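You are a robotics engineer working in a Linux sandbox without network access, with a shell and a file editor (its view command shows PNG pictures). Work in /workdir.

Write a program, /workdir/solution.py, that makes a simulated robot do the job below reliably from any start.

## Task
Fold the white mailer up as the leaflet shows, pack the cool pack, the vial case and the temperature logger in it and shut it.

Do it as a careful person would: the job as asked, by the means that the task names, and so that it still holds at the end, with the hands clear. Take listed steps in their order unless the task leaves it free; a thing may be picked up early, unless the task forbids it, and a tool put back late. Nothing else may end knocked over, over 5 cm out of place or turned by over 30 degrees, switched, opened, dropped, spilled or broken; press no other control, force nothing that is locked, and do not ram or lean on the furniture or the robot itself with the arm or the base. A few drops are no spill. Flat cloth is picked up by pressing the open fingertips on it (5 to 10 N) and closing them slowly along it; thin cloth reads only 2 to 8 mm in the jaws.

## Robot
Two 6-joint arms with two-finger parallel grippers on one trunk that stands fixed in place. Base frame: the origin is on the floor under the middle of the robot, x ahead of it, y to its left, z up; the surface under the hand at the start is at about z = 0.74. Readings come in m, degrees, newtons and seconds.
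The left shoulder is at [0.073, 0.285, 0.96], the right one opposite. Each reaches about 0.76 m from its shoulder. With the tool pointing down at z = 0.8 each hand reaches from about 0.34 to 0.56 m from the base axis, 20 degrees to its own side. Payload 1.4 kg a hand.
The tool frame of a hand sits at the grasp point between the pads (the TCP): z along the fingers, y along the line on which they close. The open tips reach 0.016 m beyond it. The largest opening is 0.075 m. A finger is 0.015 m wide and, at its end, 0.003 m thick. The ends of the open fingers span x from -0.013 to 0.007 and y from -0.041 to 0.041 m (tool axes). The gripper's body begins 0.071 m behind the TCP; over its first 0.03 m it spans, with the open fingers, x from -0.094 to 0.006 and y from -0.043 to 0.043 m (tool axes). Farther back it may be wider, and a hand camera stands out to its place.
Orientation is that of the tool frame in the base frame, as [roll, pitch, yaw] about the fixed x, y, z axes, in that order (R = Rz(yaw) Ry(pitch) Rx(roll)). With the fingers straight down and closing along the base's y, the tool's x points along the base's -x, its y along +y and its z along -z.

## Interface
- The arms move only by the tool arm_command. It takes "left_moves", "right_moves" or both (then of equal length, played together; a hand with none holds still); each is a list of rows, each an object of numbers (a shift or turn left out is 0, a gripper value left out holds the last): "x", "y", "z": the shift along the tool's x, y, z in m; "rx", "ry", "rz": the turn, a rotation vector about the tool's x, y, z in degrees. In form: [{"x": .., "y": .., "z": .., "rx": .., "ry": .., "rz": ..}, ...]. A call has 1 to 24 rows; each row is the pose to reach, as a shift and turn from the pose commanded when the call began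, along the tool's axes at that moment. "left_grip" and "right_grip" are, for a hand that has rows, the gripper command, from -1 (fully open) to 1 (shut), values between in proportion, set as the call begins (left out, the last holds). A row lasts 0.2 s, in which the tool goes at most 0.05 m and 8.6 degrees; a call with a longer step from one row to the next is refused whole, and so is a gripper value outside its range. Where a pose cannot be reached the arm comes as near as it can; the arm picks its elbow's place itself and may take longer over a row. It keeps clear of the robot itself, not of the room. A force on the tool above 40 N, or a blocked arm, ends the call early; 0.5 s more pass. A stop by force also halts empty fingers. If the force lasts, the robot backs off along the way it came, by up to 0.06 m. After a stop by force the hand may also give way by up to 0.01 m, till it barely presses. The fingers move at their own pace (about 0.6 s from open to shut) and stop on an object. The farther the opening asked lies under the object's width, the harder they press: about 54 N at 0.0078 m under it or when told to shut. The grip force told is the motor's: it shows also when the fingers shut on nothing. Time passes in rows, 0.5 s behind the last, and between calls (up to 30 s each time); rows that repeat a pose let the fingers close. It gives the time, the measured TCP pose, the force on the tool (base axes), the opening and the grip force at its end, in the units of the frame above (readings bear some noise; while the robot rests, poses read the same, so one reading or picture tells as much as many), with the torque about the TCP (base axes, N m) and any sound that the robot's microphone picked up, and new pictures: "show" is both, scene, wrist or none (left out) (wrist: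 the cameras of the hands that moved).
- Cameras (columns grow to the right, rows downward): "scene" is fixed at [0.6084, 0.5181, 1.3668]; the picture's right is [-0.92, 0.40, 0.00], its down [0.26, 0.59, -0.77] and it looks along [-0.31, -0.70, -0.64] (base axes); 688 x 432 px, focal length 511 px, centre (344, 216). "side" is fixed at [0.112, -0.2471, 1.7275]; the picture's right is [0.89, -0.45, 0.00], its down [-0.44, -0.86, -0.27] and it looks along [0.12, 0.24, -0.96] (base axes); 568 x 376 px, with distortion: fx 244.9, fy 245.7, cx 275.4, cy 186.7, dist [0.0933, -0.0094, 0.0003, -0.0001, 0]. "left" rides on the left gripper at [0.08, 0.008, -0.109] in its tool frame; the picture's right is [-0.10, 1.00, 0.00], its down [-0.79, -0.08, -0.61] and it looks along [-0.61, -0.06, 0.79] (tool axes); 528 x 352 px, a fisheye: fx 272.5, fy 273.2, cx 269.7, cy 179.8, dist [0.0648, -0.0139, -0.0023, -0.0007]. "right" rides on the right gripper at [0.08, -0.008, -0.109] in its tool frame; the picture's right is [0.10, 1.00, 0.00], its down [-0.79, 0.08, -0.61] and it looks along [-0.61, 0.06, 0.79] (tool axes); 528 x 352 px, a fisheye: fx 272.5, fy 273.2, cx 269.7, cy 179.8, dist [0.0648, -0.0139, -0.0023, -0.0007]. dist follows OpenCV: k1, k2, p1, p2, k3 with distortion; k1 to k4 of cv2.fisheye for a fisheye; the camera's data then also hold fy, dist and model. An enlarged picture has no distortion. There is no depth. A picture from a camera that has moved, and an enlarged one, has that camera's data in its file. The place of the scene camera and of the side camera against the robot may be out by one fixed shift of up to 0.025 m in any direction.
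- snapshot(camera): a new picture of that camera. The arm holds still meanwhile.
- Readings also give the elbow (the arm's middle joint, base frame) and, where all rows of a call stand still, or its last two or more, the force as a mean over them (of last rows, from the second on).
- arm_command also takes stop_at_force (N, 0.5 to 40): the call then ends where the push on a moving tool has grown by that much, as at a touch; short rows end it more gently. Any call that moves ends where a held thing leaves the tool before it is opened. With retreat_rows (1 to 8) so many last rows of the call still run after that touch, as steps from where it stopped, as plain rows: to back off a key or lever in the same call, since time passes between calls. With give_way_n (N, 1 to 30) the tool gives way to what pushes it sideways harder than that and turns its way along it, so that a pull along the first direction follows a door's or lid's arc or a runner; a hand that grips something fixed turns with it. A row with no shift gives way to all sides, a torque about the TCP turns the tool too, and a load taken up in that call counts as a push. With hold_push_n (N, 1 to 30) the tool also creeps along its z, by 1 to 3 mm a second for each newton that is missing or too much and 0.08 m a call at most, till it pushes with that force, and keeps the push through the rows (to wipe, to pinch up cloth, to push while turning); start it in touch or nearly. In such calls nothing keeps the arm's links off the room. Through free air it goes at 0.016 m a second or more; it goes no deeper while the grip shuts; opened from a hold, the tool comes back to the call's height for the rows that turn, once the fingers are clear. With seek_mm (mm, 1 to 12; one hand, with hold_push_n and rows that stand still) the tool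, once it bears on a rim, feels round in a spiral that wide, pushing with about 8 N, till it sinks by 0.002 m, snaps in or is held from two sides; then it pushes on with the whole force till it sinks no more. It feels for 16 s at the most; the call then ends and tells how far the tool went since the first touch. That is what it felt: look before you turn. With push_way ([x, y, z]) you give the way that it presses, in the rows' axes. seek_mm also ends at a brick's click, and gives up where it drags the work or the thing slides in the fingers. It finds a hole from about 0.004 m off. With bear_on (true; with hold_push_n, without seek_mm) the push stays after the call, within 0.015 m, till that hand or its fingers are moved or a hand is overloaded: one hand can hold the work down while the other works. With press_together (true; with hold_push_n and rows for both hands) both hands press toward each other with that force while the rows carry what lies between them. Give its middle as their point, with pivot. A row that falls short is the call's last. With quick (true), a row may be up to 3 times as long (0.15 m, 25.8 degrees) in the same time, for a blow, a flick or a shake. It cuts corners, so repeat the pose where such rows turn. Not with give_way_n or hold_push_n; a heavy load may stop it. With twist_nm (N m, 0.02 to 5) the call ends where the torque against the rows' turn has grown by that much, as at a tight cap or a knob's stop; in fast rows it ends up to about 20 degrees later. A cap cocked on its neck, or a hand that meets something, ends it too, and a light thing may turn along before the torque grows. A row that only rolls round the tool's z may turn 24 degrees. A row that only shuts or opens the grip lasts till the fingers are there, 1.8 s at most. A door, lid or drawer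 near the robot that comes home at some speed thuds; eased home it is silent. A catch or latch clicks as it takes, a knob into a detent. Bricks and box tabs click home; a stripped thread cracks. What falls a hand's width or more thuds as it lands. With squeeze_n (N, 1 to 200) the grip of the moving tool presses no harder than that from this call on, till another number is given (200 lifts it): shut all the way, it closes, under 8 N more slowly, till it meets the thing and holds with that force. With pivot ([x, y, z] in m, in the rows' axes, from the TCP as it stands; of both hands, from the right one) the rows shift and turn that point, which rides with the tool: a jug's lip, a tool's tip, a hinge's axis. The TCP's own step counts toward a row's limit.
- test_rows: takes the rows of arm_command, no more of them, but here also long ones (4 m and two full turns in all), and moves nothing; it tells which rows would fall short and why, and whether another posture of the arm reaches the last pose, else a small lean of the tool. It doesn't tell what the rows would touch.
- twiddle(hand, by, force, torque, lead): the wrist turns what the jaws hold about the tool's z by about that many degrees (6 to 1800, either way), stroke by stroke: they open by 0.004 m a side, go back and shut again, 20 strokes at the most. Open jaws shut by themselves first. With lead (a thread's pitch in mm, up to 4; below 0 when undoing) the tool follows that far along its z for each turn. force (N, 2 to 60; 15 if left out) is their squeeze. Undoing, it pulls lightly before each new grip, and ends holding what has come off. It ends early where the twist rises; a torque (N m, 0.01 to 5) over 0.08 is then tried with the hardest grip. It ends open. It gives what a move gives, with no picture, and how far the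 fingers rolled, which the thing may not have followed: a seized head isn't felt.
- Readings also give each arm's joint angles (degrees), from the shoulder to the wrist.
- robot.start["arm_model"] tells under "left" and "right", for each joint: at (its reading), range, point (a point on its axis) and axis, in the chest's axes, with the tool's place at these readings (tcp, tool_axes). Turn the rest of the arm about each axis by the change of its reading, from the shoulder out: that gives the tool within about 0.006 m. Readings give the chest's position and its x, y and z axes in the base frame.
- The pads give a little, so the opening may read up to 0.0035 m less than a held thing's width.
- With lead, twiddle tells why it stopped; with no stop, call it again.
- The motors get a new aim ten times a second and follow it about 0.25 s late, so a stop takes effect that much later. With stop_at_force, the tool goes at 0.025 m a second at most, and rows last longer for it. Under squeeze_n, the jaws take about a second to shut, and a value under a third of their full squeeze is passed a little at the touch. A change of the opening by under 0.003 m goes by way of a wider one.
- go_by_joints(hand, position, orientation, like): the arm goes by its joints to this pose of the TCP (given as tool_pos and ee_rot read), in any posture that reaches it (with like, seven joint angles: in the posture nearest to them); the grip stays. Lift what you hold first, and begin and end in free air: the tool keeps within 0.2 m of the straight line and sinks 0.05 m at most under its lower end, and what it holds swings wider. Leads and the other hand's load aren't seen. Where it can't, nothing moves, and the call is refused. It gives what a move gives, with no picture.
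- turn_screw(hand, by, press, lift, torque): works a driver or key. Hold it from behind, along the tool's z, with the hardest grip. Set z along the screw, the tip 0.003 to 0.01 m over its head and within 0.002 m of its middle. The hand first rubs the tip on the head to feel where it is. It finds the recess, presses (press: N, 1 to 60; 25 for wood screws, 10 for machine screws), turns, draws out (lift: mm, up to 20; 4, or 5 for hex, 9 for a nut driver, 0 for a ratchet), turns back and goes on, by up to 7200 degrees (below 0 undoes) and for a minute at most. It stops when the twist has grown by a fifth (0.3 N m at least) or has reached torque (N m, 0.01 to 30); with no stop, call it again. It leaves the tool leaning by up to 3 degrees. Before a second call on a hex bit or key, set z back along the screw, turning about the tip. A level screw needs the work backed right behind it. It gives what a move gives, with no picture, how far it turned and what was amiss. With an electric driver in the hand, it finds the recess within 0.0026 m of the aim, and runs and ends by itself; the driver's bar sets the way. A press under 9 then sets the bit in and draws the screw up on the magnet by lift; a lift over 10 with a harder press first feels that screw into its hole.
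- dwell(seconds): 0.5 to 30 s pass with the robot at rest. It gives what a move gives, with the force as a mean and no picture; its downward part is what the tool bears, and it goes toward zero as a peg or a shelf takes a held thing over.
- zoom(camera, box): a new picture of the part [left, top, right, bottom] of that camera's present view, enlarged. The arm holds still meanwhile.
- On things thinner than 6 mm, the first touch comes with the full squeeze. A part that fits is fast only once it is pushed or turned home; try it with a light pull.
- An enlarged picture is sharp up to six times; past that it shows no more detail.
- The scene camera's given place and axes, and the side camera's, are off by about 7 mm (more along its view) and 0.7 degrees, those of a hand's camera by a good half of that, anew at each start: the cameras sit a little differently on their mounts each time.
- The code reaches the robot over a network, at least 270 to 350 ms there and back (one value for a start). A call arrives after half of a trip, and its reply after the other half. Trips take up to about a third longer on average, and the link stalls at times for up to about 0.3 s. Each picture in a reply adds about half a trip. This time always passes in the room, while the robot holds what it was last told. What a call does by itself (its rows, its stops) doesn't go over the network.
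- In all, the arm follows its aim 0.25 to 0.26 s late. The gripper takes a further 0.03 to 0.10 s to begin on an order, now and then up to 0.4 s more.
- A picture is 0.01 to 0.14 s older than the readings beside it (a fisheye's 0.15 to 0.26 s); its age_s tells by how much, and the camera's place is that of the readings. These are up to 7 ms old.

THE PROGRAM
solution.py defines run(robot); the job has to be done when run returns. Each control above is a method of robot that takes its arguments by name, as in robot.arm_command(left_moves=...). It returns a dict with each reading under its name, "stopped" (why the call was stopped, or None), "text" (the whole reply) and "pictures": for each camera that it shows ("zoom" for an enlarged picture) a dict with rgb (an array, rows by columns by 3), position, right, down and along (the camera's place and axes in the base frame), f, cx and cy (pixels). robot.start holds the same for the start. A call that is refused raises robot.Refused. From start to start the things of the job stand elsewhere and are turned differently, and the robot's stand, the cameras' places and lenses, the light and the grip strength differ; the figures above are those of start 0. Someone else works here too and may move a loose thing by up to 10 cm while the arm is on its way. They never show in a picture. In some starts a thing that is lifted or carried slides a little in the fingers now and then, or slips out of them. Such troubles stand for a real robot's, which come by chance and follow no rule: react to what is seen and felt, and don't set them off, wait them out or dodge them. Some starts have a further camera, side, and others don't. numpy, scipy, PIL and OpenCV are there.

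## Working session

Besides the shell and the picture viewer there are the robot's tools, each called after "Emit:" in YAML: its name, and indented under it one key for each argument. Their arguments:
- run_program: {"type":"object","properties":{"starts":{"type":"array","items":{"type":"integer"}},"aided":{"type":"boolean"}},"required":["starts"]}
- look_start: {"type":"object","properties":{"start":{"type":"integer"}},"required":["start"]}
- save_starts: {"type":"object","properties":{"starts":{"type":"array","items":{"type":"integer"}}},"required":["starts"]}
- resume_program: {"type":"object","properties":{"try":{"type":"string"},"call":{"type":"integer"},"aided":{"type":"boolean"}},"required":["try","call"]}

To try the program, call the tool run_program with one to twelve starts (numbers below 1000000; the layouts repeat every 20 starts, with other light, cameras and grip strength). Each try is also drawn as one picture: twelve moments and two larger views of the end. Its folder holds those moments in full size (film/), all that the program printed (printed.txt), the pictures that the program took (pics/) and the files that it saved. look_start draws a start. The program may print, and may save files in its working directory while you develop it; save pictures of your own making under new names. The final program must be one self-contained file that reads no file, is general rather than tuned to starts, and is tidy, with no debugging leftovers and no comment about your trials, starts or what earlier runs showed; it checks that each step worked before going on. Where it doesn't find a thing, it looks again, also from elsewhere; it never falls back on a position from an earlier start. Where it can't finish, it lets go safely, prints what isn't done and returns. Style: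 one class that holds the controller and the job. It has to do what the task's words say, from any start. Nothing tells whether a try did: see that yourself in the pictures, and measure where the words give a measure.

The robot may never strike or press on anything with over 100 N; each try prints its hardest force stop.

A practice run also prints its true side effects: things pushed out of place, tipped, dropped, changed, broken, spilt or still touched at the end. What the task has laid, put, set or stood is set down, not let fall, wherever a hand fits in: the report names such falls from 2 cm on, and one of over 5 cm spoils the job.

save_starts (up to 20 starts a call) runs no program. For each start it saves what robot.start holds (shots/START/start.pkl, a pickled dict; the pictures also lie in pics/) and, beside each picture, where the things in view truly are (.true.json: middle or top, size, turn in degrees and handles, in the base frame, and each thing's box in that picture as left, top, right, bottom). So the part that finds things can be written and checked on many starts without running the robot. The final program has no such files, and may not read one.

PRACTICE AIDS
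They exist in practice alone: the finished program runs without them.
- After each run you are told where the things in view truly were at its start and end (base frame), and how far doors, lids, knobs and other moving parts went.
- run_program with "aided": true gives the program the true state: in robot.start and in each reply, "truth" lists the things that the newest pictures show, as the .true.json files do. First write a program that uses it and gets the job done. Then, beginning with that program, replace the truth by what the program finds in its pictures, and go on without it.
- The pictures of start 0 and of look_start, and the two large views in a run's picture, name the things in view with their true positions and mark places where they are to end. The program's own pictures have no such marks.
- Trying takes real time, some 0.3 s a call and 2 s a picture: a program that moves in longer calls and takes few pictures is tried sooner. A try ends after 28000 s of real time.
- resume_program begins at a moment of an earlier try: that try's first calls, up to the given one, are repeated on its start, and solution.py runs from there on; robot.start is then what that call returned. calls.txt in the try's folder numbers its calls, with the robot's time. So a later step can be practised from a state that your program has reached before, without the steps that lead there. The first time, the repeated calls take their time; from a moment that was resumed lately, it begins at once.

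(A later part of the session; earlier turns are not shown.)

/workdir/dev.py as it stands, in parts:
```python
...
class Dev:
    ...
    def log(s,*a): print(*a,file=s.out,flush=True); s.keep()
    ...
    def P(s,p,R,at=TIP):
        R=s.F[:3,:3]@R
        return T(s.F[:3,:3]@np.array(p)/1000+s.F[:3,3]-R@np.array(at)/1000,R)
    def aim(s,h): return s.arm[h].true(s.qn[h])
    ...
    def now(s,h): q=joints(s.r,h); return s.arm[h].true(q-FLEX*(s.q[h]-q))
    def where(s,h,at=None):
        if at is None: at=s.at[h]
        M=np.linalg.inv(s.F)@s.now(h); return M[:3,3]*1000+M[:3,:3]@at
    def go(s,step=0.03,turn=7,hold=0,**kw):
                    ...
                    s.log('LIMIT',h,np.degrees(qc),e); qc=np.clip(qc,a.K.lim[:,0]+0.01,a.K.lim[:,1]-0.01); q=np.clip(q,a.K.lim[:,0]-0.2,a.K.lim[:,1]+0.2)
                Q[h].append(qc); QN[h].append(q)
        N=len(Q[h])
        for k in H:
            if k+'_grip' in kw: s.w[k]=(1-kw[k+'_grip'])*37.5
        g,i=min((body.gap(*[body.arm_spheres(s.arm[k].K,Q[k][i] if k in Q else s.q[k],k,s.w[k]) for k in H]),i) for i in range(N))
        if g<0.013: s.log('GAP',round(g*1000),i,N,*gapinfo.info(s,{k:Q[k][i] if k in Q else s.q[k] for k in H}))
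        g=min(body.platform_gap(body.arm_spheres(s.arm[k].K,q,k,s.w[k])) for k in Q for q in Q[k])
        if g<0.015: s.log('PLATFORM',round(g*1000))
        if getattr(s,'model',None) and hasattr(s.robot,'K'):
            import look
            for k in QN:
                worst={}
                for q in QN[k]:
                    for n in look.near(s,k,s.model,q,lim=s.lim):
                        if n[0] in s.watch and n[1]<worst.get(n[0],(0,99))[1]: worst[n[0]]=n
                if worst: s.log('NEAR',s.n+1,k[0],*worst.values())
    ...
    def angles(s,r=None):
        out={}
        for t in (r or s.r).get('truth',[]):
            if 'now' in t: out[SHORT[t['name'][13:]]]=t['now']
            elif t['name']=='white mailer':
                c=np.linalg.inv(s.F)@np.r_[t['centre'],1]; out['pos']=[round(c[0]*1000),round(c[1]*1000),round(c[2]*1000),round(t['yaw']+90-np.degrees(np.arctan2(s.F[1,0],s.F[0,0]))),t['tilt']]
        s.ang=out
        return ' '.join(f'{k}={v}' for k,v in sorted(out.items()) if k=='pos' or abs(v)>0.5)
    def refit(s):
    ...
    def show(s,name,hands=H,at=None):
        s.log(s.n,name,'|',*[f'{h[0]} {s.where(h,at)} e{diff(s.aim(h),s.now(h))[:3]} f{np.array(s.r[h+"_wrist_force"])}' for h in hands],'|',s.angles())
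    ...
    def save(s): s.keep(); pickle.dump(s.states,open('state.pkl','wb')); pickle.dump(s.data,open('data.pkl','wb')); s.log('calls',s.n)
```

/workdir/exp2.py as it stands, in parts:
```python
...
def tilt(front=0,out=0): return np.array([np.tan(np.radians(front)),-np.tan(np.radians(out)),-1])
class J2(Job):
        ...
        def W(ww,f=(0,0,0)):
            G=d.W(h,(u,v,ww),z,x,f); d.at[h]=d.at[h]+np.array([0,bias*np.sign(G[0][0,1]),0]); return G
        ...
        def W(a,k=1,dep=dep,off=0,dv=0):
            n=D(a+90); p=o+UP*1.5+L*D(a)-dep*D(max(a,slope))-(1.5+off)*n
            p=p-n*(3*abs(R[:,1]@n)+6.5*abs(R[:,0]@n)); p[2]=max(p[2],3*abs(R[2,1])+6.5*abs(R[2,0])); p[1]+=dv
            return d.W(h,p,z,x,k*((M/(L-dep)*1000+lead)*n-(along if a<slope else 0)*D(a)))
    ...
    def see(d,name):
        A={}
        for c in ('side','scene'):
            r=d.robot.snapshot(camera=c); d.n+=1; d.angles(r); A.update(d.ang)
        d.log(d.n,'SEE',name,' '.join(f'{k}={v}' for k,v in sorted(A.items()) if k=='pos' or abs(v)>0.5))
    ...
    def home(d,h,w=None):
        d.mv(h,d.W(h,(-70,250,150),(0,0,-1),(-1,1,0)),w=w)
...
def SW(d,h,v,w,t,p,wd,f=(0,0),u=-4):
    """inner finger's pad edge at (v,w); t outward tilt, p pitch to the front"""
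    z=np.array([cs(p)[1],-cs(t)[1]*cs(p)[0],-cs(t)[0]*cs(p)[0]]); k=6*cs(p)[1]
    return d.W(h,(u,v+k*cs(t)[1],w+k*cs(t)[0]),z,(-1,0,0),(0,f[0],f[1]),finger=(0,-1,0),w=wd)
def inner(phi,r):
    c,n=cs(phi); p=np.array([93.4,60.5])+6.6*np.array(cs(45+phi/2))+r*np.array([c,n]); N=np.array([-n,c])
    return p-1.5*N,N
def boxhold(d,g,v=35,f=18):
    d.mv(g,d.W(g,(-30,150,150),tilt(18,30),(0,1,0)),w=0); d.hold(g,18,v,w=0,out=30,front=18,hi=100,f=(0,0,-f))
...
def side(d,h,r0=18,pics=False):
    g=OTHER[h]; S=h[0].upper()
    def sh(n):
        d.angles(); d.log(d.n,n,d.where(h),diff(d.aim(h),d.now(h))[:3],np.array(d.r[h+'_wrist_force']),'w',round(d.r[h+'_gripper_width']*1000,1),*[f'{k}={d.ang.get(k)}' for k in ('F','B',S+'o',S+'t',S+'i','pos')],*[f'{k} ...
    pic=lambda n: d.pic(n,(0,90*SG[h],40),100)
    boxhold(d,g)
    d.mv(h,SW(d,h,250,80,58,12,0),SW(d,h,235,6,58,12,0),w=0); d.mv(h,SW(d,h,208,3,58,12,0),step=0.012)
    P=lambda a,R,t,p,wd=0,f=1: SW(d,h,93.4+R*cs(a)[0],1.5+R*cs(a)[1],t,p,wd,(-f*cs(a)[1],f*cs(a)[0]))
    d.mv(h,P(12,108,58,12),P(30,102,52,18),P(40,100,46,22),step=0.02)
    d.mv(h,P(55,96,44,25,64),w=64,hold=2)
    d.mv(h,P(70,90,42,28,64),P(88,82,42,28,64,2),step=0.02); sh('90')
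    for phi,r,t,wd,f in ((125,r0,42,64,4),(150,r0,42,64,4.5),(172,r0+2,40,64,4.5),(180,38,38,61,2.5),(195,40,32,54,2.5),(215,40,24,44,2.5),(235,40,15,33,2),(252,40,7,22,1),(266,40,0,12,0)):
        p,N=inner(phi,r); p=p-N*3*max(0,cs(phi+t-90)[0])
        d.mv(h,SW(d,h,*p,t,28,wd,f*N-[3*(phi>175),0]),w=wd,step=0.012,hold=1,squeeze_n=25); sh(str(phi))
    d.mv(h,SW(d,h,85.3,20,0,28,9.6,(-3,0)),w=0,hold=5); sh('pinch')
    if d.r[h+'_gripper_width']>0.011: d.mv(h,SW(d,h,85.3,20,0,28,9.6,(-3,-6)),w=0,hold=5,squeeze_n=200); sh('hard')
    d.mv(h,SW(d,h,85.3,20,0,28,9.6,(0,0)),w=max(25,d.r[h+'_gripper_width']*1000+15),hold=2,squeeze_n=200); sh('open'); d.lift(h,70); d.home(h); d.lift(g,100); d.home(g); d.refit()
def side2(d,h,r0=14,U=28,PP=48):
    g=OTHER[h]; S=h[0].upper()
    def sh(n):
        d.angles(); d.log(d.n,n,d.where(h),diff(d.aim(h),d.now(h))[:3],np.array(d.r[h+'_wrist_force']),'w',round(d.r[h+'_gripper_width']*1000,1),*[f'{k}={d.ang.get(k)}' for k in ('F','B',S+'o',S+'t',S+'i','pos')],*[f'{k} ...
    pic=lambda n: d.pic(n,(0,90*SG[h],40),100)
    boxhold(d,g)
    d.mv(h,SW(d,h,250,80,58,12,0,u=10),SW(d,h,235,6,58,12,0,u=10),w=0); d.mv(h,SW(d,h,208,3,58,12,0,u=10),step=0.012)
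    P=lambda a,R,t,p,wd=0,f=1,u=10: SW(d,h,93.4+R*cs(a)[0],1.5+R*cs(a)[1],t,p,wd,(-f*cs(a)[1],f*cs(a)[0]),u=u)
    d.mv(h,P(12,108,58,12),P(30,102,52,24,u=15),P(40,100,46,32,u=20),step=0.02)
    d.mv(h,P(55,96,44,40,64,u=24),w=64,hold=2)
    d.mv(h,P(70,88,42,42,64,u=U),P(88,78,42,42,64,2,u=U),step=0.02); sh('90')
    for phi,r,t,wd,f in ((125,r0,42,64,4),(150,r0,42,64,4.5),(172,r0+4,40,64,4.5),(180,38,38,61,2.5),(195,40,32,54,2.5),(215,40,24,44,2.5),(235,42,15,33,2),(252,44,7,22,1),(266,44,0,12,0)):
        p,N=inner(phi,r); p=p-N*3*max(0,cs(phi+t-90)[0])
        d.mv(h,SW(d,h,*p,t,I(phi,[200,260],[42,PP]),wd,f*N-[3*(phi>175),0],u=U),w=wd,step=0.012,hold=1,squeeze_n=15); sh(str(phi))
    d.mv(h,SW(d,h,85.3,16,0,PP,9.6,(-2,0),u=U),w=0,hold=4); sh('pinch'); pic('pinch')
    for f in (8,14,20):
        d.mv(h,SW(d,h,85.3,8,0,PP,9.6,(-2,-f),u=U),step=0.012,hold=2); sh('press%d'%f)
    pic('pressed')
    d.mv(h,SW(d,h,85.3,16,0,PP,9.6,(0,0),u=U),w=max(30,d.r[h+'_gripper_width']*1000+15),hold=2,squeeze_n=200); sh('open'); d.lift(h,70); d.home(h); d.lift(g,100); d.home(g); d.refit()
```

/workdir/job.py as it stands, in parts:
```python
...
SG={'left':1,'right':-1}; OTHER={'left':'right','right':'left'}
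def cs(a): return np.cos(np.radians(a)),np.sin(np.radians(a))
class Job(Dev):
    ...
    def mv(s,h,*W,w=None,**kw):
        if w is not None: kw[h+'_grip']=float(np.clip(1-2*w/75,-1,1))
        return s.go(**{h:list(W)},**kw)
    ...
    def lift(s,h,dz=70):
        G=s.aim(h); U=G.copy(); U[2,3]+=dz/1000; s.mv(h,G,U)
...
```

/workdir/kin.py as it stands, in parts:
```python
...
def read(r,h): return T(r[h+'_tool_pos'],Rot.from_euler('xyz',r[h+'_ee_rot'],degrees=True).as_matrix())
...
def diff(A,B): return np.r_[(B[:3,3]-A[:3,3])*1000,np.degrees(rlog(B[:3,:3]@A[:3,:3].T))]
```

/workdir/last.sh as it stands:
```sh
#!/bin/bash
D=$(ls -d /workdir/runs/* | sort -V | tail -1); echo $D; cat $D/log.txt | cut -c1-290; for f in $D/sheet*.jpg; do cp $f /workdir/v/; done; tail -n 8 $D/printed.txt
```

```bash
cd /workdir; ./last.sh | cut -c1-200
```

```text
/workdir/runs/037_start9
135 hold | l [17.7 38.2  6. ] e[-0.   3.   2.1] f[-0.1  0.4 19.5] | B=78.2 F=82.6 Lbe=-31.5 Lfe=-32.1 Li=16.4 Lt=1.0 Lw=-6.1 Rbe=87.5 Rfe=80.5 pos=[0, 0, 1, 0, 0]
140 90 [ 27.1 -94.5  89. ] [0.4 4.3 5.8] [-0.3 -1.6  1.3] w 63.8 F=81.3 B=78.2 Ro=84.9 Rt=6.3 Ri=25.9 pos=[0, 0, 1, 0, 0]
141 125 [ 26.1 -83.4  87. ] [-0.6  4.5  3.8] [ 0.7 -2.2  2.2] w 63.8 F=81.3 B=78.2 Ro=90.4 Rt=8.9 Ri=29.6 pos=[0, 0, 1, 0, 0]
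142 150 [ 26.6 -77.   82. ] [-0.3  4.5  4. ] [ 0.3 -3.3  2.4] w 64.2 F=81.3 B=78.2 Ro=90.6 Rt=17.5 Ri=41.3 pos=[0, 0, 1, 0, 0]
143 172 [ 27.2 -73.9  74.8] [-0.6  0.3  2. ] [ 0.3 -1.3  4.3] w 64.2 F=81.3 B=78.2 Ro=90.7 Rt=37.6 Ri=43.1 pos=[0, 0, 1, 0, 0]
144 180 [ 22.5 -48.5  72. ] [-4.1  5.1  1.6] [-1.5 -1.1  3. ] w 61.2 F=81.2 B=78.2 Ro=91.0 Rt=44.1 Ri=43.8 pos=[0, 0, 1, 0, 0]
145 195 [ 23.8 -50.5  57.3] [-3.8  1.1 -1.6] [ 0.5 -1.5  1.7] w 53.1 F=81.2 B=78.2 Ro=91.1 Rt=58.9 Ri=48.3 pos=[0, 0, 1, 0, 0]
146 215 [ 24.8 -56.6  44.8] [-3.1 -0.7 -0.7] [-1.1 -1.3  2. ] w 43.6 F=81.2 B=78.4 Ro=88.5 Rt=71.1 Ri=57.3 pos=[0, 0, 1, 0, 0]
147 235 [ 25.8 -65.1  34.1] [-2.3 -2.   1.1] [ 0.4 -1.1  1.2] w 31.6 F=81.2 B=78.5 Ro=88.6 Rt=71.5 Ri=76.4 pos=[0, 0, 1, 0, 0]
  NOTE ['stopped in row 3 (right hand): the held thing left the tool; the commanded pose is now the measured one']
  STOP stopped in row 3 (right hand): the held thing left the tool; the commanded pose is now the measured one
148 252 [ 27.7 -74.6  28.1] [0. 0. 0.] [ 0.8 -0.2  0.1] w 21.9 F=81.2 B=78.8 Ro=88.9 Rt=68.6 Ri=94.2 pos=[1, -1, 2, -1, 0]
149 266 [ 29.6 -77.6  25.4] [2.1 4.1 3.7] [-2.1 -4.5  1.8] w 11.6 F=81.2 B=79.0 Ro=89.8 Rt=67.8 Ri=108.1 pos=[3, 4, 1, 0, 0]
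150 pinch [ 29.4 -78.9  25.3] [2.  5.9 4.6] [ 0.5 -0.6  2.1] w 9.1 F=81.2 B=79.6 Ro=90.2 Rt=63.5 Ri=116.2 pos=[3, 5, 1, 0, 0]
151 PIC pinch B=79.7 F=81.2 Lbe=-31.4 Lfe=-32.0 Rbe=89.8 Rfe=89.7 Ri=116.3 Ro=90.2 Rt=63.4 Rw=11.6 pos=[3, 5, 1, 0, 0]
152 press8 [ 30.4 -78.   24.6] [ 3.1  6.6 11.8] [-3.3 -3.3 14.9] w 9.1 F=81.2 B=80.1 Ro=90.2 Rt=63.4 Ri=116.3 pos=[3, 5, 1, 0, 0]
153 press14 [ 31.6 -78.   20.9] [4.3 6.6 8.1] [ 0.1 -2.7 16.4] w 9.1 F=81.2 B=80.3 Ro=90.2 Rt=63.8 Ri=116.0 pos=[3, 5, 1, 0, 0]
154 press20 [ 30.9 -78.8  17.3] [3.5 5.9 4.6] [ 1.7 -1.9 19.3] w 9.1 F=81.2 B=80.5 Ro=90.2 Rt=64.9 Ri=114.9 pos=[2, 5, 1, 0, 0]
155 PIC pressed B=80.6 F=81.2 Lbe=-31.4 Lfe=-32.0 Rbe=89.7 Rfe=89.7 Ri=114.7 Ro=90.1 Rt=65.1 Rw=11.6 pos=[2, 5, 1, 0, 0]
156 open [ 28.  -74.4  21.8] [ 1.2 10.3  1.2] [ 1.1  1.  -1.8] w 30.3 F=81.2 B=80.7 Ro=88.8 Rt=60.6 Ri=99.9 pos=[2, 5, 1, 0, 0]
162 SEE side Lfe=-32.0 Li=16.4 Lt=1.0 Lw=-6.1 Rbe=87.5 Rfe=80.5 Ri=68.3 Ro=51.5 Rt=38.0 Rw=11.6 pos=[0, 0, 1, -1, 0]
163 PIC end Lfe=-32.0 Li=16.4 Lt=1.0 Lw=-6.1 Rbe=87.5 Rfe=80.5 Ri=68.3 Ro=51.5 Rt=38.0 Rw=11.6 pos=[0, 0, 1, -1, 0]
calls 163
```

View /workdir/v/sheet0.jpg

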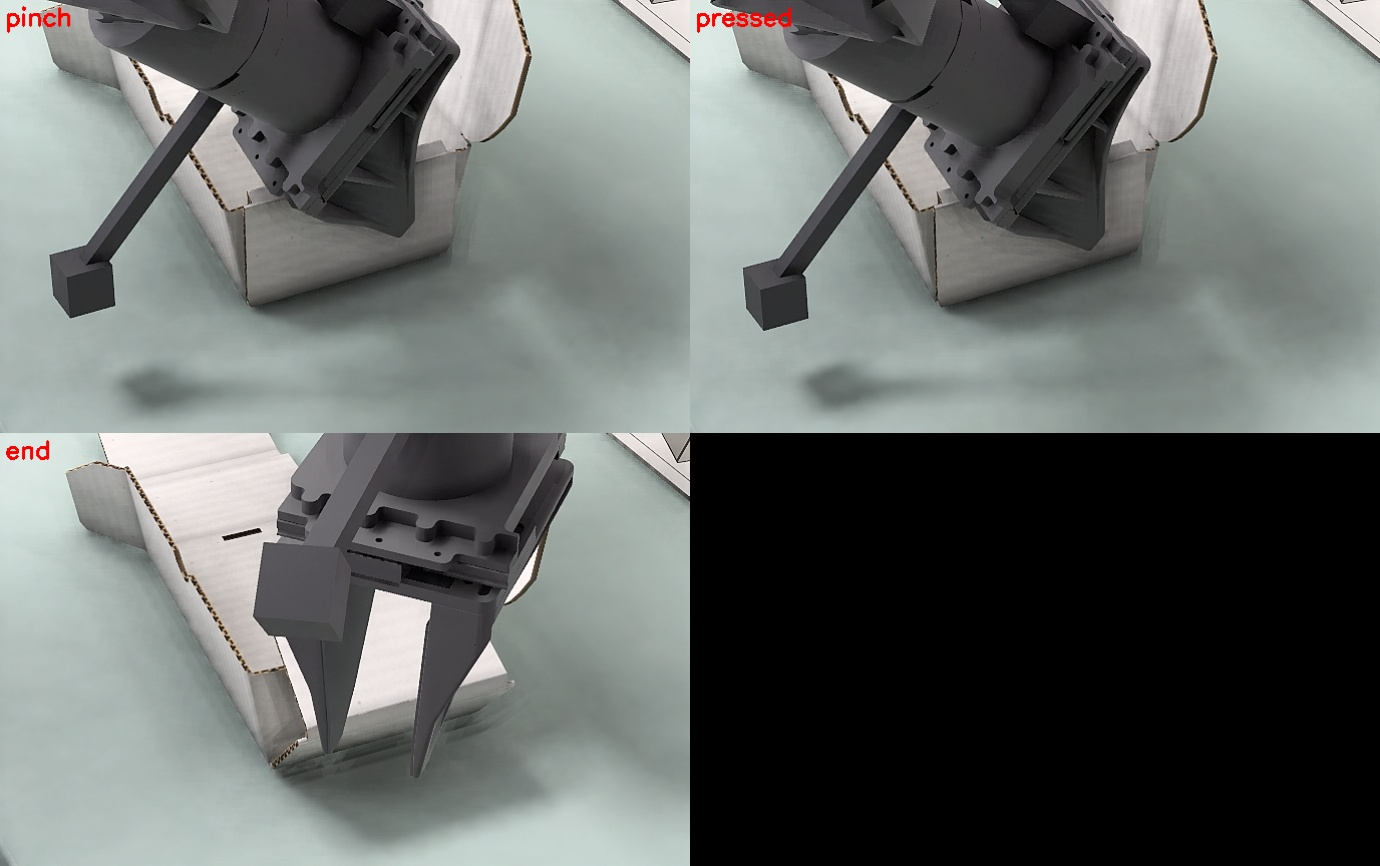

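```bash
cd /workdir
cat > solution.py <<'E'
import sys; sys.path.insert(0,'/workdir')
from exp2 import *
def run(robot):
    d=J2(robot,state=('037_start9',155)); h='right'; S='R'; U=28; PP=48
    def sh(n):
        d.angles(); d.log(d.n,n,d.where(h),diff(d.aim(h),d.now(h)),np.array(d.r[h+'_wrist_force']),'w',round(d.r[h+'_gripper_width']*1000,1),round(d.r[h+'_gripper_force'],1),*[f'{k}={d.ang.get(k)}' for k in ('F','B',S+'o',S+'t',S+'i','pos')])
    pic=lambda n: d.pic(n,(0,90*SG[h],40),60)
    d.refit()
    for f,sq in ((20,8),(20,4),(26,4),(26,2)):
        d.mv(h,SW(d,h,85.3,8,0,PP,9.6,(0,-f),u=U),step=0.012,hold=4,w=0,squeeze_n=sq); sh('press%d sq%d'%(f,sq))
    pic('pressed')
    for fv in (3,-3):
        d.mv(h,SW(d,h,85.3,8,0,PP,9.6,(fv,-24),u=U),step=0.012,hold=4); sh('side%d'%fv)
    d.mv(h,SW(d,h,85.3,8,0,PP,9.6,(0,-24),u=U),step=0.012,hold=4,w=0,squeeze_n=30); sh('sq30')
    d.mv(h,SW(d,h,85.3,8,0,PP,9.6,(0,-24),u=U),step=0.012,hold=4,w=16,squeeze_n=30); sh('w16'); pic('w16')
    d.save()
E
sed -i 's/if g<0.015: s.log/if g<0.010: s.log/' dev.py; python3 fake.py
```

```text
158 press26 sq4 [-10 >> PLATFORM 2
159 press26 sq2 [-10 >> PLATFORM 2
161 side3 [ -95.7 -1 >> PLATFORM 2
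162 side-3 [ -84.4 - >> PLATFORM 5
163 sq30 [ -89.8 -16 >> PLATFORM 6
164 w16 [ -89.8 -169 >> PLATFORM 6
calls 165
```

Emit:
resume_program:
  try: "runs/037_start9"
  call: 155
  aided: true

```text
start 9: the program ran to its end; ended at 333 s after 10 calls; force stops 0; side effects: sm box right side is still touched; sm box right inner is still touched; sm box right roll is still touched; picture: runs/038_start9/film.png
truly, at the start (base frame, m): white mailer middle [0.355, 0.002, 0.741], turned -94.0 degrees; cool pack middle [0.512, 0.362, 0.748], turned 169.0 degrees; white mailer inside top [0.359, 0.002, 0.743], turned -94.0 degrees; vial case middle [0.294, -0.297, 0.749], turned 171.0 degrees; temperature logger middle [0.497, -0.34, 0.748], turned 153.0 degrees; white mailer left front ear middle [0.284, 0.12, 0.741], turned to -0.0 degrees (shut 90.0, open 0.0); white mailer left outer wall middle [0.364, 0.125, 0.741], turned to -0.0 degrees (shut 90.0, open 0.0); white mailer left wall top middle [0.367, 0.157, 0.741], turned to -0.0 degrees (shut 90.0, open 0.0); white mailer left inner wall middle [0.369, 0.189, 0.741], turned to -0.0 degrees (shut 90.0, open 0.0); white mailer front wall middle [0.275, 0.008, 0.741], turned to 0.0 degrees (shut 90.0, open 0.0); white mailer right wall top middle [0.344, -0.153, 0.741], turned to -0.0 degrees (shut 90.0, open 0.0); white mailer right inner wall middle [0.342, -0.185, 0.741], turned to -0.0 degrees (shut 90.0, open 0.0); white mailer right outer wall middle [0.346, -0.121, 0.741], turned to -0.0 degrees (shut 90.0, open 0.0); white mailer right front ear middle [0.268, -0.104, 0.741], turned to -0.0 degrees (shut 90.0, open 0.0); white mailer left back ear middle [0.443, 0.108, 0.741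], turned to 0.0 degrees (shut 90.0, open 0.0); white mailer right back ear middle [0.427, -0.116, 0.741], turned to 0.0 degrees (shut 90.0, open 0.0)
truly, at the end (base frame, m): white mailer middle [0.403, -0.001, 0.742], turned -95.0 degrees; cool pack middle [0.512, 0.362, 0.748], turned 169.0 degrees; white mailer inside top [0.407, -0.002, 0.743], turned -95.0 degrees; vial case middle [0.294, -0.297, 0.749], turned 171.0 degrees; temperature logger middle [0.497, -0.34, 0.748], turned 153.0 degrees; white mailer right outer wall middle [0.395, -0.095, 0.771], turned to 89.3 degrees (shut 90.0, open 0.0); white mailer right inner wall middle [0.396, -0.085, 0.774], turned to 100.9 degrees (shut 90.0, open 0.0); white mailer right back ear middle [0.428, -0.094, 0.773], turned to 89.3 degrees (shut 90.0, open 0.0); white mailer right wall top middle [0.395, -0.092, 0.802], turned to 72.5 degrees (shut 90.0, open 0.0); white mailer right front ear middle [0.362, -0.088, 0.773], turned to 89.3 degrees (shut 90.0, open 0.0); white mailer back wall middle [0.459, -0.007, 0.771], turned to 81.2 degrees (shut 90.0, open 0.0); white mailer left outer wall middle [0.415, 0.121, 0.742], turned to 0.1 degrees (shut 90.0, open 0.0); white mailer left back ear middle [0.481, 0.101, 0.768], turned to -31.4 degrees (shut 90.0, open 0.0); white mailer front wall middle [0.348, 0.004, 0.77], turned to 81.2 degrees (shut 90.0, open 0.0); white mailer right lid wing middle [0.457, -0.11, 0.85], turned to 11.6 degrees (shut 90.0, open 0.0); white mailer left front ear middle [0.346, 0.113, 0.768], turned to -32.0 degrees (shut 90.0, open 0.0)
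truly, parts that move: white mailer left front ear turns from 90 (shut) to 0 (open) degrees: -0 at the start, -32.1 to -0 on the way, -32 at the end; white mailer left outer wall turns from 90 (shut) to 0 (open) degrees: -0 at the start, -0 to 0.1 on the way, 0.1 at the end; white mailer left wall top turns from 90 (shut) to 0 (open) degrees: -0 at the start, -0 to 1 on the way, 1 at the end; white mailer left inner wall turns from 90 (shut) to 0 (open) degrees: -0 at the start, -0 to 16.4 on the way, 16.4 at the end; white mailer front wall turns from 90 (shut) to 0 (open) degrees: 0 at the start, 0 to 82.6 on the way, 81.2 at the end; white mailer right wall top turns from 90 (shut) to 0 (open) degrees: -0 at the start, -0 to 72.5 on the way, 72.5 at the end; white mailer right inner wall turns from 90 (shut) to 0 (open) degrees: -0 at the start, -0 to 116.3 on the way, 100.9 at the end; white mailer right outer wall turns from 90 (shut) to 0 (open) degrees: -0 at the start, -0 to 91.1 on the way, 89.3 at the end
```

```bash
cd /workdir; ./last.sh | cut -c1-220
```

```text
/workdir/runs/038_start9
156 press20 sq8 [ 27.  -83.9  15.4] [-0.8  1.3  3.   0.   0.1  0.8] [-1.5 -0.8 22.1] w 8.9 30.5 F=81.2 B=80.9 Ro=90.2 Rt=67.4 Ri=112.5 pos=[0, 0, 1, 0, 0]
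157 press20 sq4 [ 27.  -83.9  15.4] [-0.8  1.3  3.   0.   0.1  0.8] [-0.4 -1.3 22.7] w 8.9 31.7 F=81.2 B=81.0 Ro=90.2 Rt=67.4 Ri=112.5 pos=[0, 0, 1, 0, 0]
PLATFORM 4
  NOTE ["right hand out of reach, approached as far as the arm can: row 3 (row 3: the arm would meet the robot's body; short by 0.006 m and 1.0 degrees)", 'stopped in row 4 (right hand): the arm was blocked; the commande
  STOP stopped in row 4 (right hand): the arm was blocked; the commanded pose is now the measured one
158 press26 sq4 [ 27.3 -85.   16.3] [0. 0. 0. 0. 0. 0.] [-2.1 -0.9  9.5] w 8.9 31.1 F=81.2 B=81.1 Ro=90.2 Rt=67.4 Ri=112.5 pos=[1, 0, 2, 0, 0]
PLATFORM 4
  NOTE ["right hand out of reach, approached as far as the arm can: row 9 (row 9: the arm would meet the robot's body; short by 0.016 m and 3.0 degrees)", 'stopped in row 10 (right hand): the arm was blocked; the command
  STOP stopped in row 10 (right hand): the arm was blocked; the commanded pose is now the measured one
159 press26 sq2 [ 27.2 -86.1  15.9] [0. 0. 0. 0. 0. 0.] [-2.4 -0.9  9.3] w 8.9 31.6 F=81.2 B=81.2 Ro=90.0 Rt=67.4 Ri=112.5 pos=[1, 0, 2, 0, 0]
160 PIC pressed B=81.2 F=81.2 Lbe=-31.4 Lfe=-32.0 Rbe=89.5 Rfe=89.5 Ri=112.5 Ro=90.0 Rt=67.5 Rw=11.6 pos=[1, 0, 2, 0, 0]
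PLATFORM 4
  NOTE ["right hand out of reach, approached as far as the arm can: row 9 (row 9: the arm would meet the robot's body; short by 0.015 m and 3.0 degrees)", 'stopped in row 10 (right hand): the arm was blocked; the command
  STOP stopped in row 10 (right hand): the arm was blocked; the commanded pose is now the measured one
161 side3 [ 27.7 -86.7  15.6] [0. 0. 0. 0. 0. 0.] [-0.8 -1.5  8.9] w 8.9 31.4 F=81.2 B=81.2 Ro=90.0 Rt=67.5 Ri=112.4 pos=[0, 0, 2, 0, 0]
162 side-3 [ 26.  -85.3  11.7] [-1.8  0.1 -0.6 -0.4  0.5  0.9] [-0.1 -3.5 27.1] w 8.9 31.2 F=81.2 B=81.2 Ro=90.1 Rt=67.7 Ri=112.2 pos=[0, 1, 1, 0, 0]
PLATFORM 9
  NOTE ["right hand out of reach, approached as far as the arm can: row 2 (row 2: the arm would meet the robot's body; short by 0.008 m and 2.0 degrees)", 'stopped in row 3 (right hand): the arm was blocked; the commande
  STOP stopped in row 3 (right hand): the arm was blocked; the commanded pose is now the measured one
163 sq30 [ 27.5 -84.7  16.2] [0. 0. 0. 0. 0. 0.] [-1.  -2.5  8.3] w 8.9 31.3 F=81.2 B=81.2 Ro=90.0 Rt=67.8 Ri=112.2 pos=[0, 1, 2, 1, 0]
PLATFORM 9
  NOTE ["right hand out of reach, approached as far as the arm can: row 9 (row 9: the arm would meet the robot's body; short by 0.006 m and 1.0 degrees)"]
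  STOP None
164 w16 [ 16.  -87.3   2.8] [0. 0. 0. 0. 0. 0.] [ 4.6  0.6 27. ] w 15.7 0.8 F=81.2 B=81.2 Ro=89.3 Rt=72.4 Ri=101.0 pos=[0, 0, 2, 1, 0]
165 PIC w16 B=81.2 F=81.2 Lbe=-31.4 Lfe=-32.0 Rbe=89.3 Rfe=89.3 Ri=100.9 Ro=89.3 Rt=72.5 Rw=11.6 pos=[0, 0, 2, 1, 0]
calls 165
```

```bash
cd /workdir
python3 - <<'E'
import re
s=open('/workdir/exp2.py').read()
s=s.replace("def side2(d,h,r0=14,U=28,PP=48):","def upright(d,h):\n    z,x=tilt(5,54),(-1,0.1,0)\n    d.mv(h,d.W(h,(60,230,100),z,x),d.W(h,(88,150,40),z,x),d.W(h,(85,78,40),z,x),w=0); d.mv(h,d.W(h,(55,78,40),z,x,(-1.5,0,0)),step=0.008,hold=2); d.show('B',[h])\n    d.mv(h,d.W(h,(85,78,40),z,x),step=0.008); d.mv(h,d.W(h,(88,150,40),z,x),d.W(h,(20,230,100),z,x)); d.show('B',[h])\n    z,x=tilt(18,32),(0,1,0)\n    d.mv(h,d.W(h,(-90,150,90),z,x),d.W(h,(-80,78,45),z,x)); d.mv(h,d.W(h,(-54,78,45),z,x,(1.5,0,0)),step=0.008,hold=2); d.show('F',[h])\n    d.mv(h,d.W(h,(-80,78,45),z,x),step=0.008); d.mv(h,d.W(h,(-90,150,90),z,x)); d.show('F',[h]); d.home(h)\ndef side2(d,h,r0=14,U=28,PP=48):")
a=s.index("def side2"); t=s[a:]
t=t.replace("    boxhold(d,g)\n","")
i=t.index("    for phi,r,t,wd,f in"); 
t=t[:i]+'''    for phi,r,t,wd,f in ((125,r0,42,64,4),(150,r0,42,64,4.5),(172,r0+4,40,64,4.5),(180,38,38,61,2.5),(195,40,32,54,2.5),(215,40,24,44,2.5),(230,42,17,38,2)):
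        p,N=inner(phi,r); p=p-N*3*max(0,cs(phi+t-90)[0])
        d.mv(h,SW(d,h,*p,t,42,wd,f*N-[3*(phi>175),0],u=U),w=wd,step=0.012,hold=1,squeeze_n=15); sh(str(phi))
    d.mv(h,SW(d,h,78,22,6,42,22,(-2,0),u=U),SW(d,h,85.3,20,0,42,9.6,(-2,0),u=U),w=0,hold=4,step=0.02); sh('pinch')
    d.mv(h,SW(d,h,85.3,12,0,42,9.6,(-2,-10),u=U),step=0.012,hold=2); sh('press')
    pic('pressed')
    d.mv(h,SW(d,h,85.3,16,0,42,9.6,(0,0),u=U),w=max(30,d.r[h+'_gripper_width']*1000+15),hold=2,squeeze_n=200); sh('open'); d.lift(h,70); d.home(h); d.lift(g,100); d.home(g); d.refit()
'''
open('/workdir/exp2.py','w').write(s[:a]+t)
E
cat > solution.py <<'E'
import sys; sys.path.insert(0,'/workdir')
from exp2 import *
def run(robot):
    d=J2(robot,state=('036_start9',132))
    boxhold(d,'left'); upright(d,'right')
    side2(d,'right'); d.see('side'); d.pic('end',(0,-60,30),100)
    d.save()
E
python3 fake.py
```

```text
calls 167
```

Emit:
resume_program:
  try: "runs/036_start9"
  call: 132
  aided: true

```text
start 9: the program ran to its end; ended at 338 s after 35 calls; force stops 0; side effects: none; picture: runs/039_start9/film.png
truly, at the start (base frame, m): white mailer middle [0.355, 0.002, 0.741], turned -94.0 degrees; cool pack middle [0.512, 0.362, 0.748], turned 169.0 degrees; white mailer inside top [0.359, 0.002, 0.743], turned -94.0 degrees; vial case middle [0.294, -0.297, 0.749], turned 171.0 degrees; temperature logger middle [0.497, -0.34, 0.748], turned 153.0 degrees; white mailer left front ear middle [0.284, 0.12, 0.741], turned to -0.0 degrees (shut 90.0, open 0.0); white mailer left outer wall middle [0.364, 0.125, 0.741], turned to -0.0 degrees (shut 90.0, open 0.0); white mailer left wall top middle [0.367, 0.157, 0.741], turned to -0.0 degrees (shut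 90.0, open 0.0); white mailer left inner wall middle [0.369, 0.189, 0.741], turned to -0.0 degrees (shut 90.0, open 0.0); white mailer front wall middle [0.275, 0.008, 0.741], turned to 0.0 degrees (shut 90.0, open 0.0); white mailer right wall top middle [0.344, -0.153, 0.741], turned to -0.0 degrees (shut 90.0, open 0.0); white mailer right inner wall middle [0.342, -0.185, 0.741], turned to -0.0 degrees (shut 90.0, open 0.0); white mailer right outer wall middle [0.346, -0.121, 0.741], turned to -0.0 degrees (shut 90.0, open 0.0); white mailer right front ear middle [0.268, -0.104, 0.741], turned to -0.0 degrees (shut 90.0, open 0.0); white mailer left back ear middle [0.443, 0.108, 0.741], turned to 0.0 degrees (shut 90.0, open 0.0); white mailer right back ear middle [0.427, -0.116, 0.741], turned to 0.0 degrees (shut 90.0, open 0.0)
truly, at the end (base frame, m): white mailer middle [0.403, -0.007, 0.741], turned -96.0 degrees; cool pack middle [0.512, 0.362, 0.748], turned 169.0 degrees; white mailer inside top [0.407, -0.007, 0.743], turned -96.0 degrees; vial case middle [0.294, -0.297, 0.749], turned 171.0 degrees; temperature logger middle [0.497, -0.34, 0.748], turned 153.0 degrees; white mailer right wall top middle [0.389, -0.136, 0.791], turned to 38.0 degrees (shut 90.0, open 0.0); white mailer left inner wall middle [0.422, 0.179, 0.75], turned to 16.4 degrees (shut 90.0, open 0.0); white mailer right inner wall middle [0.392, -0.111, 0.808], turned to 63.4 degrees (shut 90.0, open 0.0); white mailer left front ear middle [0.348, 0.109, 0.768], turned to -32.0 degrees (shut 90.0, open 0.0); white mailer left wall top middle [0.419, 0.148, 0.742], turned to 1.0 degrees (shut 90.0, open 0.0); white mailer right lid wing middle [0.457, -0.116, 0.85], turned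 to 12.6 degrees (shut 90.0, open 0.0); white mailer right front ear middle [0.361, -0.096, 0.772], turned to 81.2 degrees (shut 90.0, open 0.0); white mailer right outer wall middle [0.391, -0.118, 0.765], turned to 51.4 degrees (shut 90.0, open 0.0); white mailer left lid wing middle [0.485, 0.089, 0.849], turned to -6.1 degrees (shut 90.0, open 0.0); white mailer left outer wall middle [0.415, 0.116, 0.742], turned to 0.1 degrees (shut 90.0, open 0.0); white mailer right back ear middle [0.427, -0.1, 0.773], turned to 87.5 degrees (shut 90.0, open 0.0)
truly, parts that move: white mailer left front ear turns from 90 (shut) to 0 (open) degrees: -0 at the start, -32.1 to -0 on the way, -32 at the end; white mailer left outer wall turns from 90 (shut) to 0 (open) degrees: -0 at the start, -0 to 0.1 on the way, 0.1 at the end; white mailer left wall top turns from 90 (shut) to 0 (open) degrees: -0 at the start, -0 to 1 on the way, 1 at the end; white mailer left inner wall turns from 90 (shut) to 0 (open) degrees: -0 at the start, -0 to 16.4 on the way, 16.4 at the end; white mailer front wall turns from 90 (shut) to 0 (open) degrees: 0 at the start, 0 to 92.7 on the way, 83.5 at the end; white mailer right wall top turns from 90 (shut) to 0 (open) degrees: -0 at the start, -0 to 67.3 on the way, 38 at the end; white mailer right inner wall turns from 90 (shut) to 0 (open) degrees: -0 at the start, -0 to 112.7 on the way, 63.4 at the end; white mailer right outer wall turns from 90 (shut) to 0 (open) degrees: -0 at the start, -0 to 90.5 on the way, 51.4 at the end
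```

```bash
cd /workdir; ./last.sh | cut -c1-220
```

```text
/workdir/runs/039_start9
135 hold | l [17.6 37.4  6.4] e[-0.2  2.3  2.4] f[ 0.3  0.3 19.4] | B=78.2 F=82.6 Lbe=-31.5 Lfe=-32.1 Li=16.4 Lt=1.0 Lw=-6.1 Rbe=87.5 Rfe=80.5 pos=[0, 0, 1, 0, 0]
137 B | r [ 58.1 -77.4  38. ] e[ 3.1  0.3 -2. ] f[ 3.8  0.3 -0.7] | B=92.6 F=82.6 Lbe=-31.5 Lfe=-32.1 Rbe=87.5 Rfe=80.5 Rt=0.6 Rw=12.3 lid=-4.1 pos=[0, 0, 1, 0, 0]
139 B | r [  23.1 -228.3   97.8] e[ 3.3  1.4 -2.1] f[ 1.7 -0.6  0.4] | B=90.8 F=82.6 Lbe=-31.5 Lfe=-32.1 Lt=1.0 Lw=-6.1 Rbe=87.5 Ri=15.8 Rt=0.6 lid=-1.5 pos=[0, 0, 1, 0, 0]
141 F | r [-55.3 -76.5  47.2] e[-1.1  1.5  2.1] f[-3.1  0.1  0.8] | B=90.8 F=92.7 Lbe=-31.5 Lfe=-32.1 Lt=1.0 Rbe=87.5 Rfe=80.5 lid=-1.5 pos=[0, 0, 1, 0, 0]
143 F | r [ -89.8 -148.6   89.3] e[ 0.3  1.5 -0.7] f[ 1.5  0.5 -1.6] | B=90.8 F=87.2 Lbe=-31.4 Lfe=-32.1 Lt=1.0 Lw=-6.1 Rbe=87.5 Rfe=80.5 Ri=15.8 lid=-1.5 pos=[0, 0, 1, 0, 0]
149 90 [ 28.  -95.5  88.7] [1.2 3.3 5.5] [ 0.8 -0.9  0.2] w 64.0 F=83.6 B=80.0 Ro=83.8 Rt=6.2 Ri=25.7 pos=[1, 0, 1, 0, 0]
150 125 [ 25.3 -84.2  86.1] [-1.5  3.8  3.1] [-0.2 -1.8  2.2] w 64.0 F=83.6 B=80.0 Ro=90.4 Rt=8.6 Ri=28.8 pos=[1, 0, 1, 0, 0]
151 150 [ 25.5 -78.3  81.6] [-1.7  3.4  3.7] [-0.5 -2.1  5.2] w 63.6 F=83.6 B=80.0 Ro=90.5 Rt=16.2 Ri=40.8 pos=[1, 0, 1, 0, 0]
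152 172 [ 26.9 -74.1  72.2] [-1.1  0.1 -0.3] [ 0.9 -0.9  5.8] w 64.2 F=83.6 B=80.0 Ro=90.4 Rt=42.7 Ri=42.1 pos=[1, 0, 1, 0, 0]
153 180 [ 23.2 -48.   72.5] [-3.3  5.5  2.2] [-0.3 -1.4  1.8] w 61.1 F=83.6 B=80.0 Ro=90.5 Rt=47.2 Ri=39.3 pos=[1, 0, 1, 0, 0]
154 195 [ 25.  -50.2  59.4] [-2.5  1.2  0.2] [-0.4 -1.5  2. ] w 52.8 F=83.5 B=80.0 Ro=90.5 Rt=61.2 Ri=44.2 pos=[1, 0, 1, 0, 0]
155 215 [ 24.8 -55.   45.4] [-2.9  0.8 -0. ] [-0.9 -3.  -0.2] w 43.2 F=83.5 B=80.3 Ro=90.2 Rt=64.6 Ri=62.8 pos=[1, 0, 1, 0, 0]
156 230 [ 26.  -58.3  37.8] [-1.6  2.   2.4] [-1.5 -2.5  2. ] w 38.0 F=83.5 B=80.7 Ro=89.8 Rt=66.2 Ri=72.6 pos=[1, 0, 1, 0, 0]
157 pinch [ 26.5 -84.5  26.3] [-1.3  1.   2.3] [-3.  -5.1  3.3] w 8.5 F=83.5 B=81.0 Ro=90.2 Rt=67.3 Ri=112.6 pos=[1, 0, 1, 0, 0]
158 press [ 27.  -83.3  25.8] [-0.7  2.   9.8] [-2.5 -3.1 15.7] w 8.4 F=83.5 B=81.1 Ro=90.2 Rt=67.3 Ri=112.7 pos=[1, 0, 1, 0, 0]
159 PIC pressed B=81.1 F=83.5 Lbe=-31.4 Lfe=-32.0 Rbe=89.8 Rfe=89.8 Ri=112.7 Ro=90.3 Rt=67.3 Rw=12.6 pos=[1, 0, 1, 0, 0]
160 open [ 24.9 -81.8  17. ] [-2.4  3.5 -2.9] [-0.6  0.5 -0.8] w 29.8 F=83.5 B=81.1 Ro=89.1 Rt=60.1 Ri=104.8 pos=[1, 0, 1, 0, 0]
166 SEE side Lfe=-32.0 Li=16.4 Lt=1.0 Lw=-6.1 Rbe=87.5 Rfe=81.2 Ri=63.4 Ro=51.4 Rt=38.0 Rw=12.6 pos=[0, 0, 1, 0, 0]
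167 PIC end Lfe=-32.0 Li=16.4 Lt=1.0 Lw=-6.1 Rbe=87.5 Rfe=81.2 Ri=63.4 Ro=51.4 Rt=38.0 Rw=12.6 pos=[0, 0, 1, 0, 0]
calls 167
```

```bash
cd /workdir
python3 - <<'E'
s=open('/workdir/exp2.py').read()
a=s.index("def side2"); t=s[a:]
i=t.index("    d.mv(h,P(12,108"); j=t.index("    d.mv(h,SW(d,h,78,22")
t=t[:i]+'''    d.mv(h,P(12,108,58,12),P(30,102,52,24,u=10),P(40,100,46,30,u=10),step=0.02); sh('40')
    d.mv(h,P(55,94,44,34,64,u=10),w=64,hold=2); sh('55')
    d.mv(h,P(65,80,42,34,64,1,u=10),step=0.02); sh('65')
    d.mv(h,P(78,72,42,34,64,1,u=10),step=0.02); sh('78')
    d.mv(h,P(90,70,42,34,64,2,u=10),step=0.02); sh('90')
    for top,r,t,wd,f,T_ in ((20,8,42,64,7,0),(40,8,42,64,7,1),(60,10,42,64,6,2),(80,12,38,64,6,3),(95,14,32,64,6,3.5),(105,16,25,64,6,3.5)):
        D=np.array(cs(110+top)); N=np.array(cs(200+top)); p=np.array([93.4,60.5])+6.6*np.array(cs(90+top))+r*D-1.5*N
        d.mv(h,SW(d,h,*p,t,34,wd,f*N+T_*D,u=10),step=0.012,hold=1); sh('t%d'%top)
    for phi,r,t,wd,f in ((205,38,28,50,2.5),(215,40,24,44,2.5),(230,42,17,38,2)):
        p,N=inner(phi,r); p=p-N*3*max(0,cs(phi+t-90)[0])
        d.mv(h,SW(d,h,*p,t,34,wd,f*N-[3*(phi>175),0],u=U),w=wd,step=0.012,hold=1,squeeze_n=15); sh(str(phi))
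'''+t[j:].replace(',42,',',34,')
open('/workdir/exp2.py','w').write(s[:a]+t)
E
cat > solution.py <<'E'
import sys; sys.path.insert(0,'/workdir')
from exp2 import *
def run(robot):
    d=J2(robot,state=('039_start9',143)); d.model=dict(F=87,B=90,Rfe=85,Rbe=88,Lfe=-32,Lbe=-32,Rw=12); d.home('right')
    side2(d,'right',U=10); d.see('side'); d.pic('end',(0,-60,30),100)
    d.save()
E
python3 fake.py
```

```text
NEAR 155 r ('Rw', 4, (-77, 32, -47))
NEAR 156 r ('Rw', 2, (-77, 32, -47))
NEAR 157 r ('Rw', 3, (-82, 32, -50))
NEAR 158 r ('Rw', 0, (-85, 25, -50)) ('lid', 3, (-92, 49, -53)) ('tuck', 6, (-92, 49, -53))
NEAR 159 r ('lid', 2, (-95, 46, -56)) ('tuck', 3, (-95, 46, -56)) ('Rw', -1, (-95, 22, -56))
NEAR 160 r ('lid', 2, (-95, 43, -56)) ('tuck', 6, (-95, 43, -59)) ('Rw', -1, (-95, 19, -56))
NEAR 161 r ('lid', 2, (-95, 24, -56)) ('Rw', -1, (-95, 0, -59))
NEAR 162 r ('lid', 2, (-95, 24, -56)) ('Rw', -1, (-90, -24, -53))
NEAR 164 r ('lid', 2, (-95, 62, -56)) ('Rw', -1, (-92, -37, -62))
NEAR 165 r ('lid', 2, (-95, 61, -56)) ('Rw', -1, (-92, -38, -62)) ('tuck', 2, (-95, 62, -56))
calls 171
```

Emit:
resume_program:
  try: "runs/039_start9"
  call: 143
  aided: true

```text
start 9: the program ran to its end; ended at 344 s after 28 calls; force stops 0; side effects: none; picture: runs/040_start9/film.png
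truly, at the start (base frame, m): white mailer middle [0.355, 0.002, 0.741], turned -94.0 degrees; cool pack middle [0.512, 0.362, 0.748], turned 169.0 degrees; white mailer inside top [0.359, 0.002, 0.743], turned -94.0 degrees; vial case middle [0.294, -0.297, 0.749], turned 171.0 degrees; temperature logger middle [0.497, -0.34, 0.748], turned 153.0 degrees; white mailer left front ear middle [0.284, 0.12, 0.741], turned to -0.0 degrees (shut 90.0, open 0.0); white mailer left outer wall middle [0.364, 0.125, 0.741], turned to -0.0 degrees (shut 90.0, open 0.0); white mailer left wall top middle [0.367, 0.157, 0.741], turned to -0.0 degrees (shut 90.0, open 0.0); white mailer left inner wall middle [0.369, 0.189, 0.741], turned to -0.0 degrees (shut 90.0, open 0.0); white mailer front wall middle [0.275, 0.008, 0.741], turned to 0.0 degrees (shut 90.0, open 0.0); white mailer right wall top middle [0.344, -0.153, 0.741], turned to -0.0 degrees (shut 90.0, open 0.0); white mailer right inner wall middle [0.342, -0.185, 0.741], turned to -0.0 degrees (shut 90.0, open 0.0); white mailer right outer wall middle [0.346, -0.121, 0.741], turned to -0.0 degrees (shut 90.0, open 0.0); white mailer right front ear middle [0.268, -0.104, 0.741], turned to -0.0 degrees (shut 90.0, open 0.0); white mailer left back ear middle [0.443, 0.108, 0.741], turned to 0.0 degrees (shut 90.0, open 0.0); white mailer right back ear middle [0.427, -0.116, 0.741], turned to 0.0 degrees (shut 90.0, open 0.0)
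truly, at the end (base frame, m): white mailer middle [0.401, -0.006, 0.741], turned -96.0 degrees; cool pack middle [0.512, 0.362, 0.748], turned 169.0 degrees; white mailer inside top [0.405, -0.007, 0.743], turned -96.0 degrees; vial case middle [0.294, -0.297, 0.749], turned 171.0 degrees; temperature logger middle [0.497, -0.34, 0.748], turned 153.0 degrees; white mailer right wall top middle [0.387, -0.135, 0.791], turned to 50.5 degrees (shut 90.0, open 0.0); white mailer left inner wall middle [0.422, 0.179, 0.75], turned to 16.4 degrees (shut 90.0, open 0.0); white mailer right inner wall middle [0.39, -0.111, 0.811], turned to 42.6 degrees (shut 90.0, open 0.0); white mailer left front ear middle [0.347, 0.11, 0.768], turned to -32.0 degrees (shut 90.0, open 0.0); white mailer left wall top middle [0.419, 0.149, 0.742], turned to 1.0 degrees (shut 90.0, open 0.0); white mailer right lid wing middle [0.45, -0.115, 0.85], turned to 12.8 degrees (shut 90.0, open 0.0); white mailer left lid wing middle [0.48, 0.089, 0.849], turned to -6.1 degrees (shut 90.0, open 0.0); white mailer right front ear middle [0.359, -0.095, 0.772], turned to 81.0 degrees (shut 90.0, open 0.0); white mailer right outer wall middle [0.389, -0.117, 0.765], turned to 50.8 degrees (shut 90.0, open 0.0); white mailer left outer wall middle [0.415, 0.116, 0.742], turned to 0.1 degrees (shut 90.0, open 0.0); white mailer right back ear middle [0.424, -0.1, 0.772], turned to 87.5 degrees (shut 90.0, open 0.0)
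truly, parts that move: white mailer left front ear turns from 90 (shut) to 0 (open) degrees: -0 at the start, -32.1 to -0 on the way, -32 at the end; white mailer left outer wall turns from 90 (shut) to 0 (open) degrees: -0 at the start, -0 to 0.1 on the way, 0.1 at the end; white mailer left wall top turns from 90 (shut) to 0 (open) degrees: -0 at the start, -0 to 1 on the way, 1 at the end; white mailer left inner wall turns from 90 (shut) to 0 (open) degrees: -0 at the start, -0 to 16.4 on the way, 16.4 at the end; white mailer front wall turns from 90 (shut) to 0 (open) degrees: 0 at the start, 0 to 92.7 on the way, 83.5 at the end; white mailer right wall top turns from 90 (shut) to 0 (open) degrees: -0 at the start, -0 to 88.4 on the way, 50.5 at the end; white mailer right inner wall turns from 90 (shut) to 0 (open) degrees: -0 at the start, -0 to 78.1 on the way, 42.6 at the end; white mailer right outer wall turns from 90 (shut) to 0 (open) degrees: -0 at the start, -0 to 91 on the way, 50.8 at the end
```

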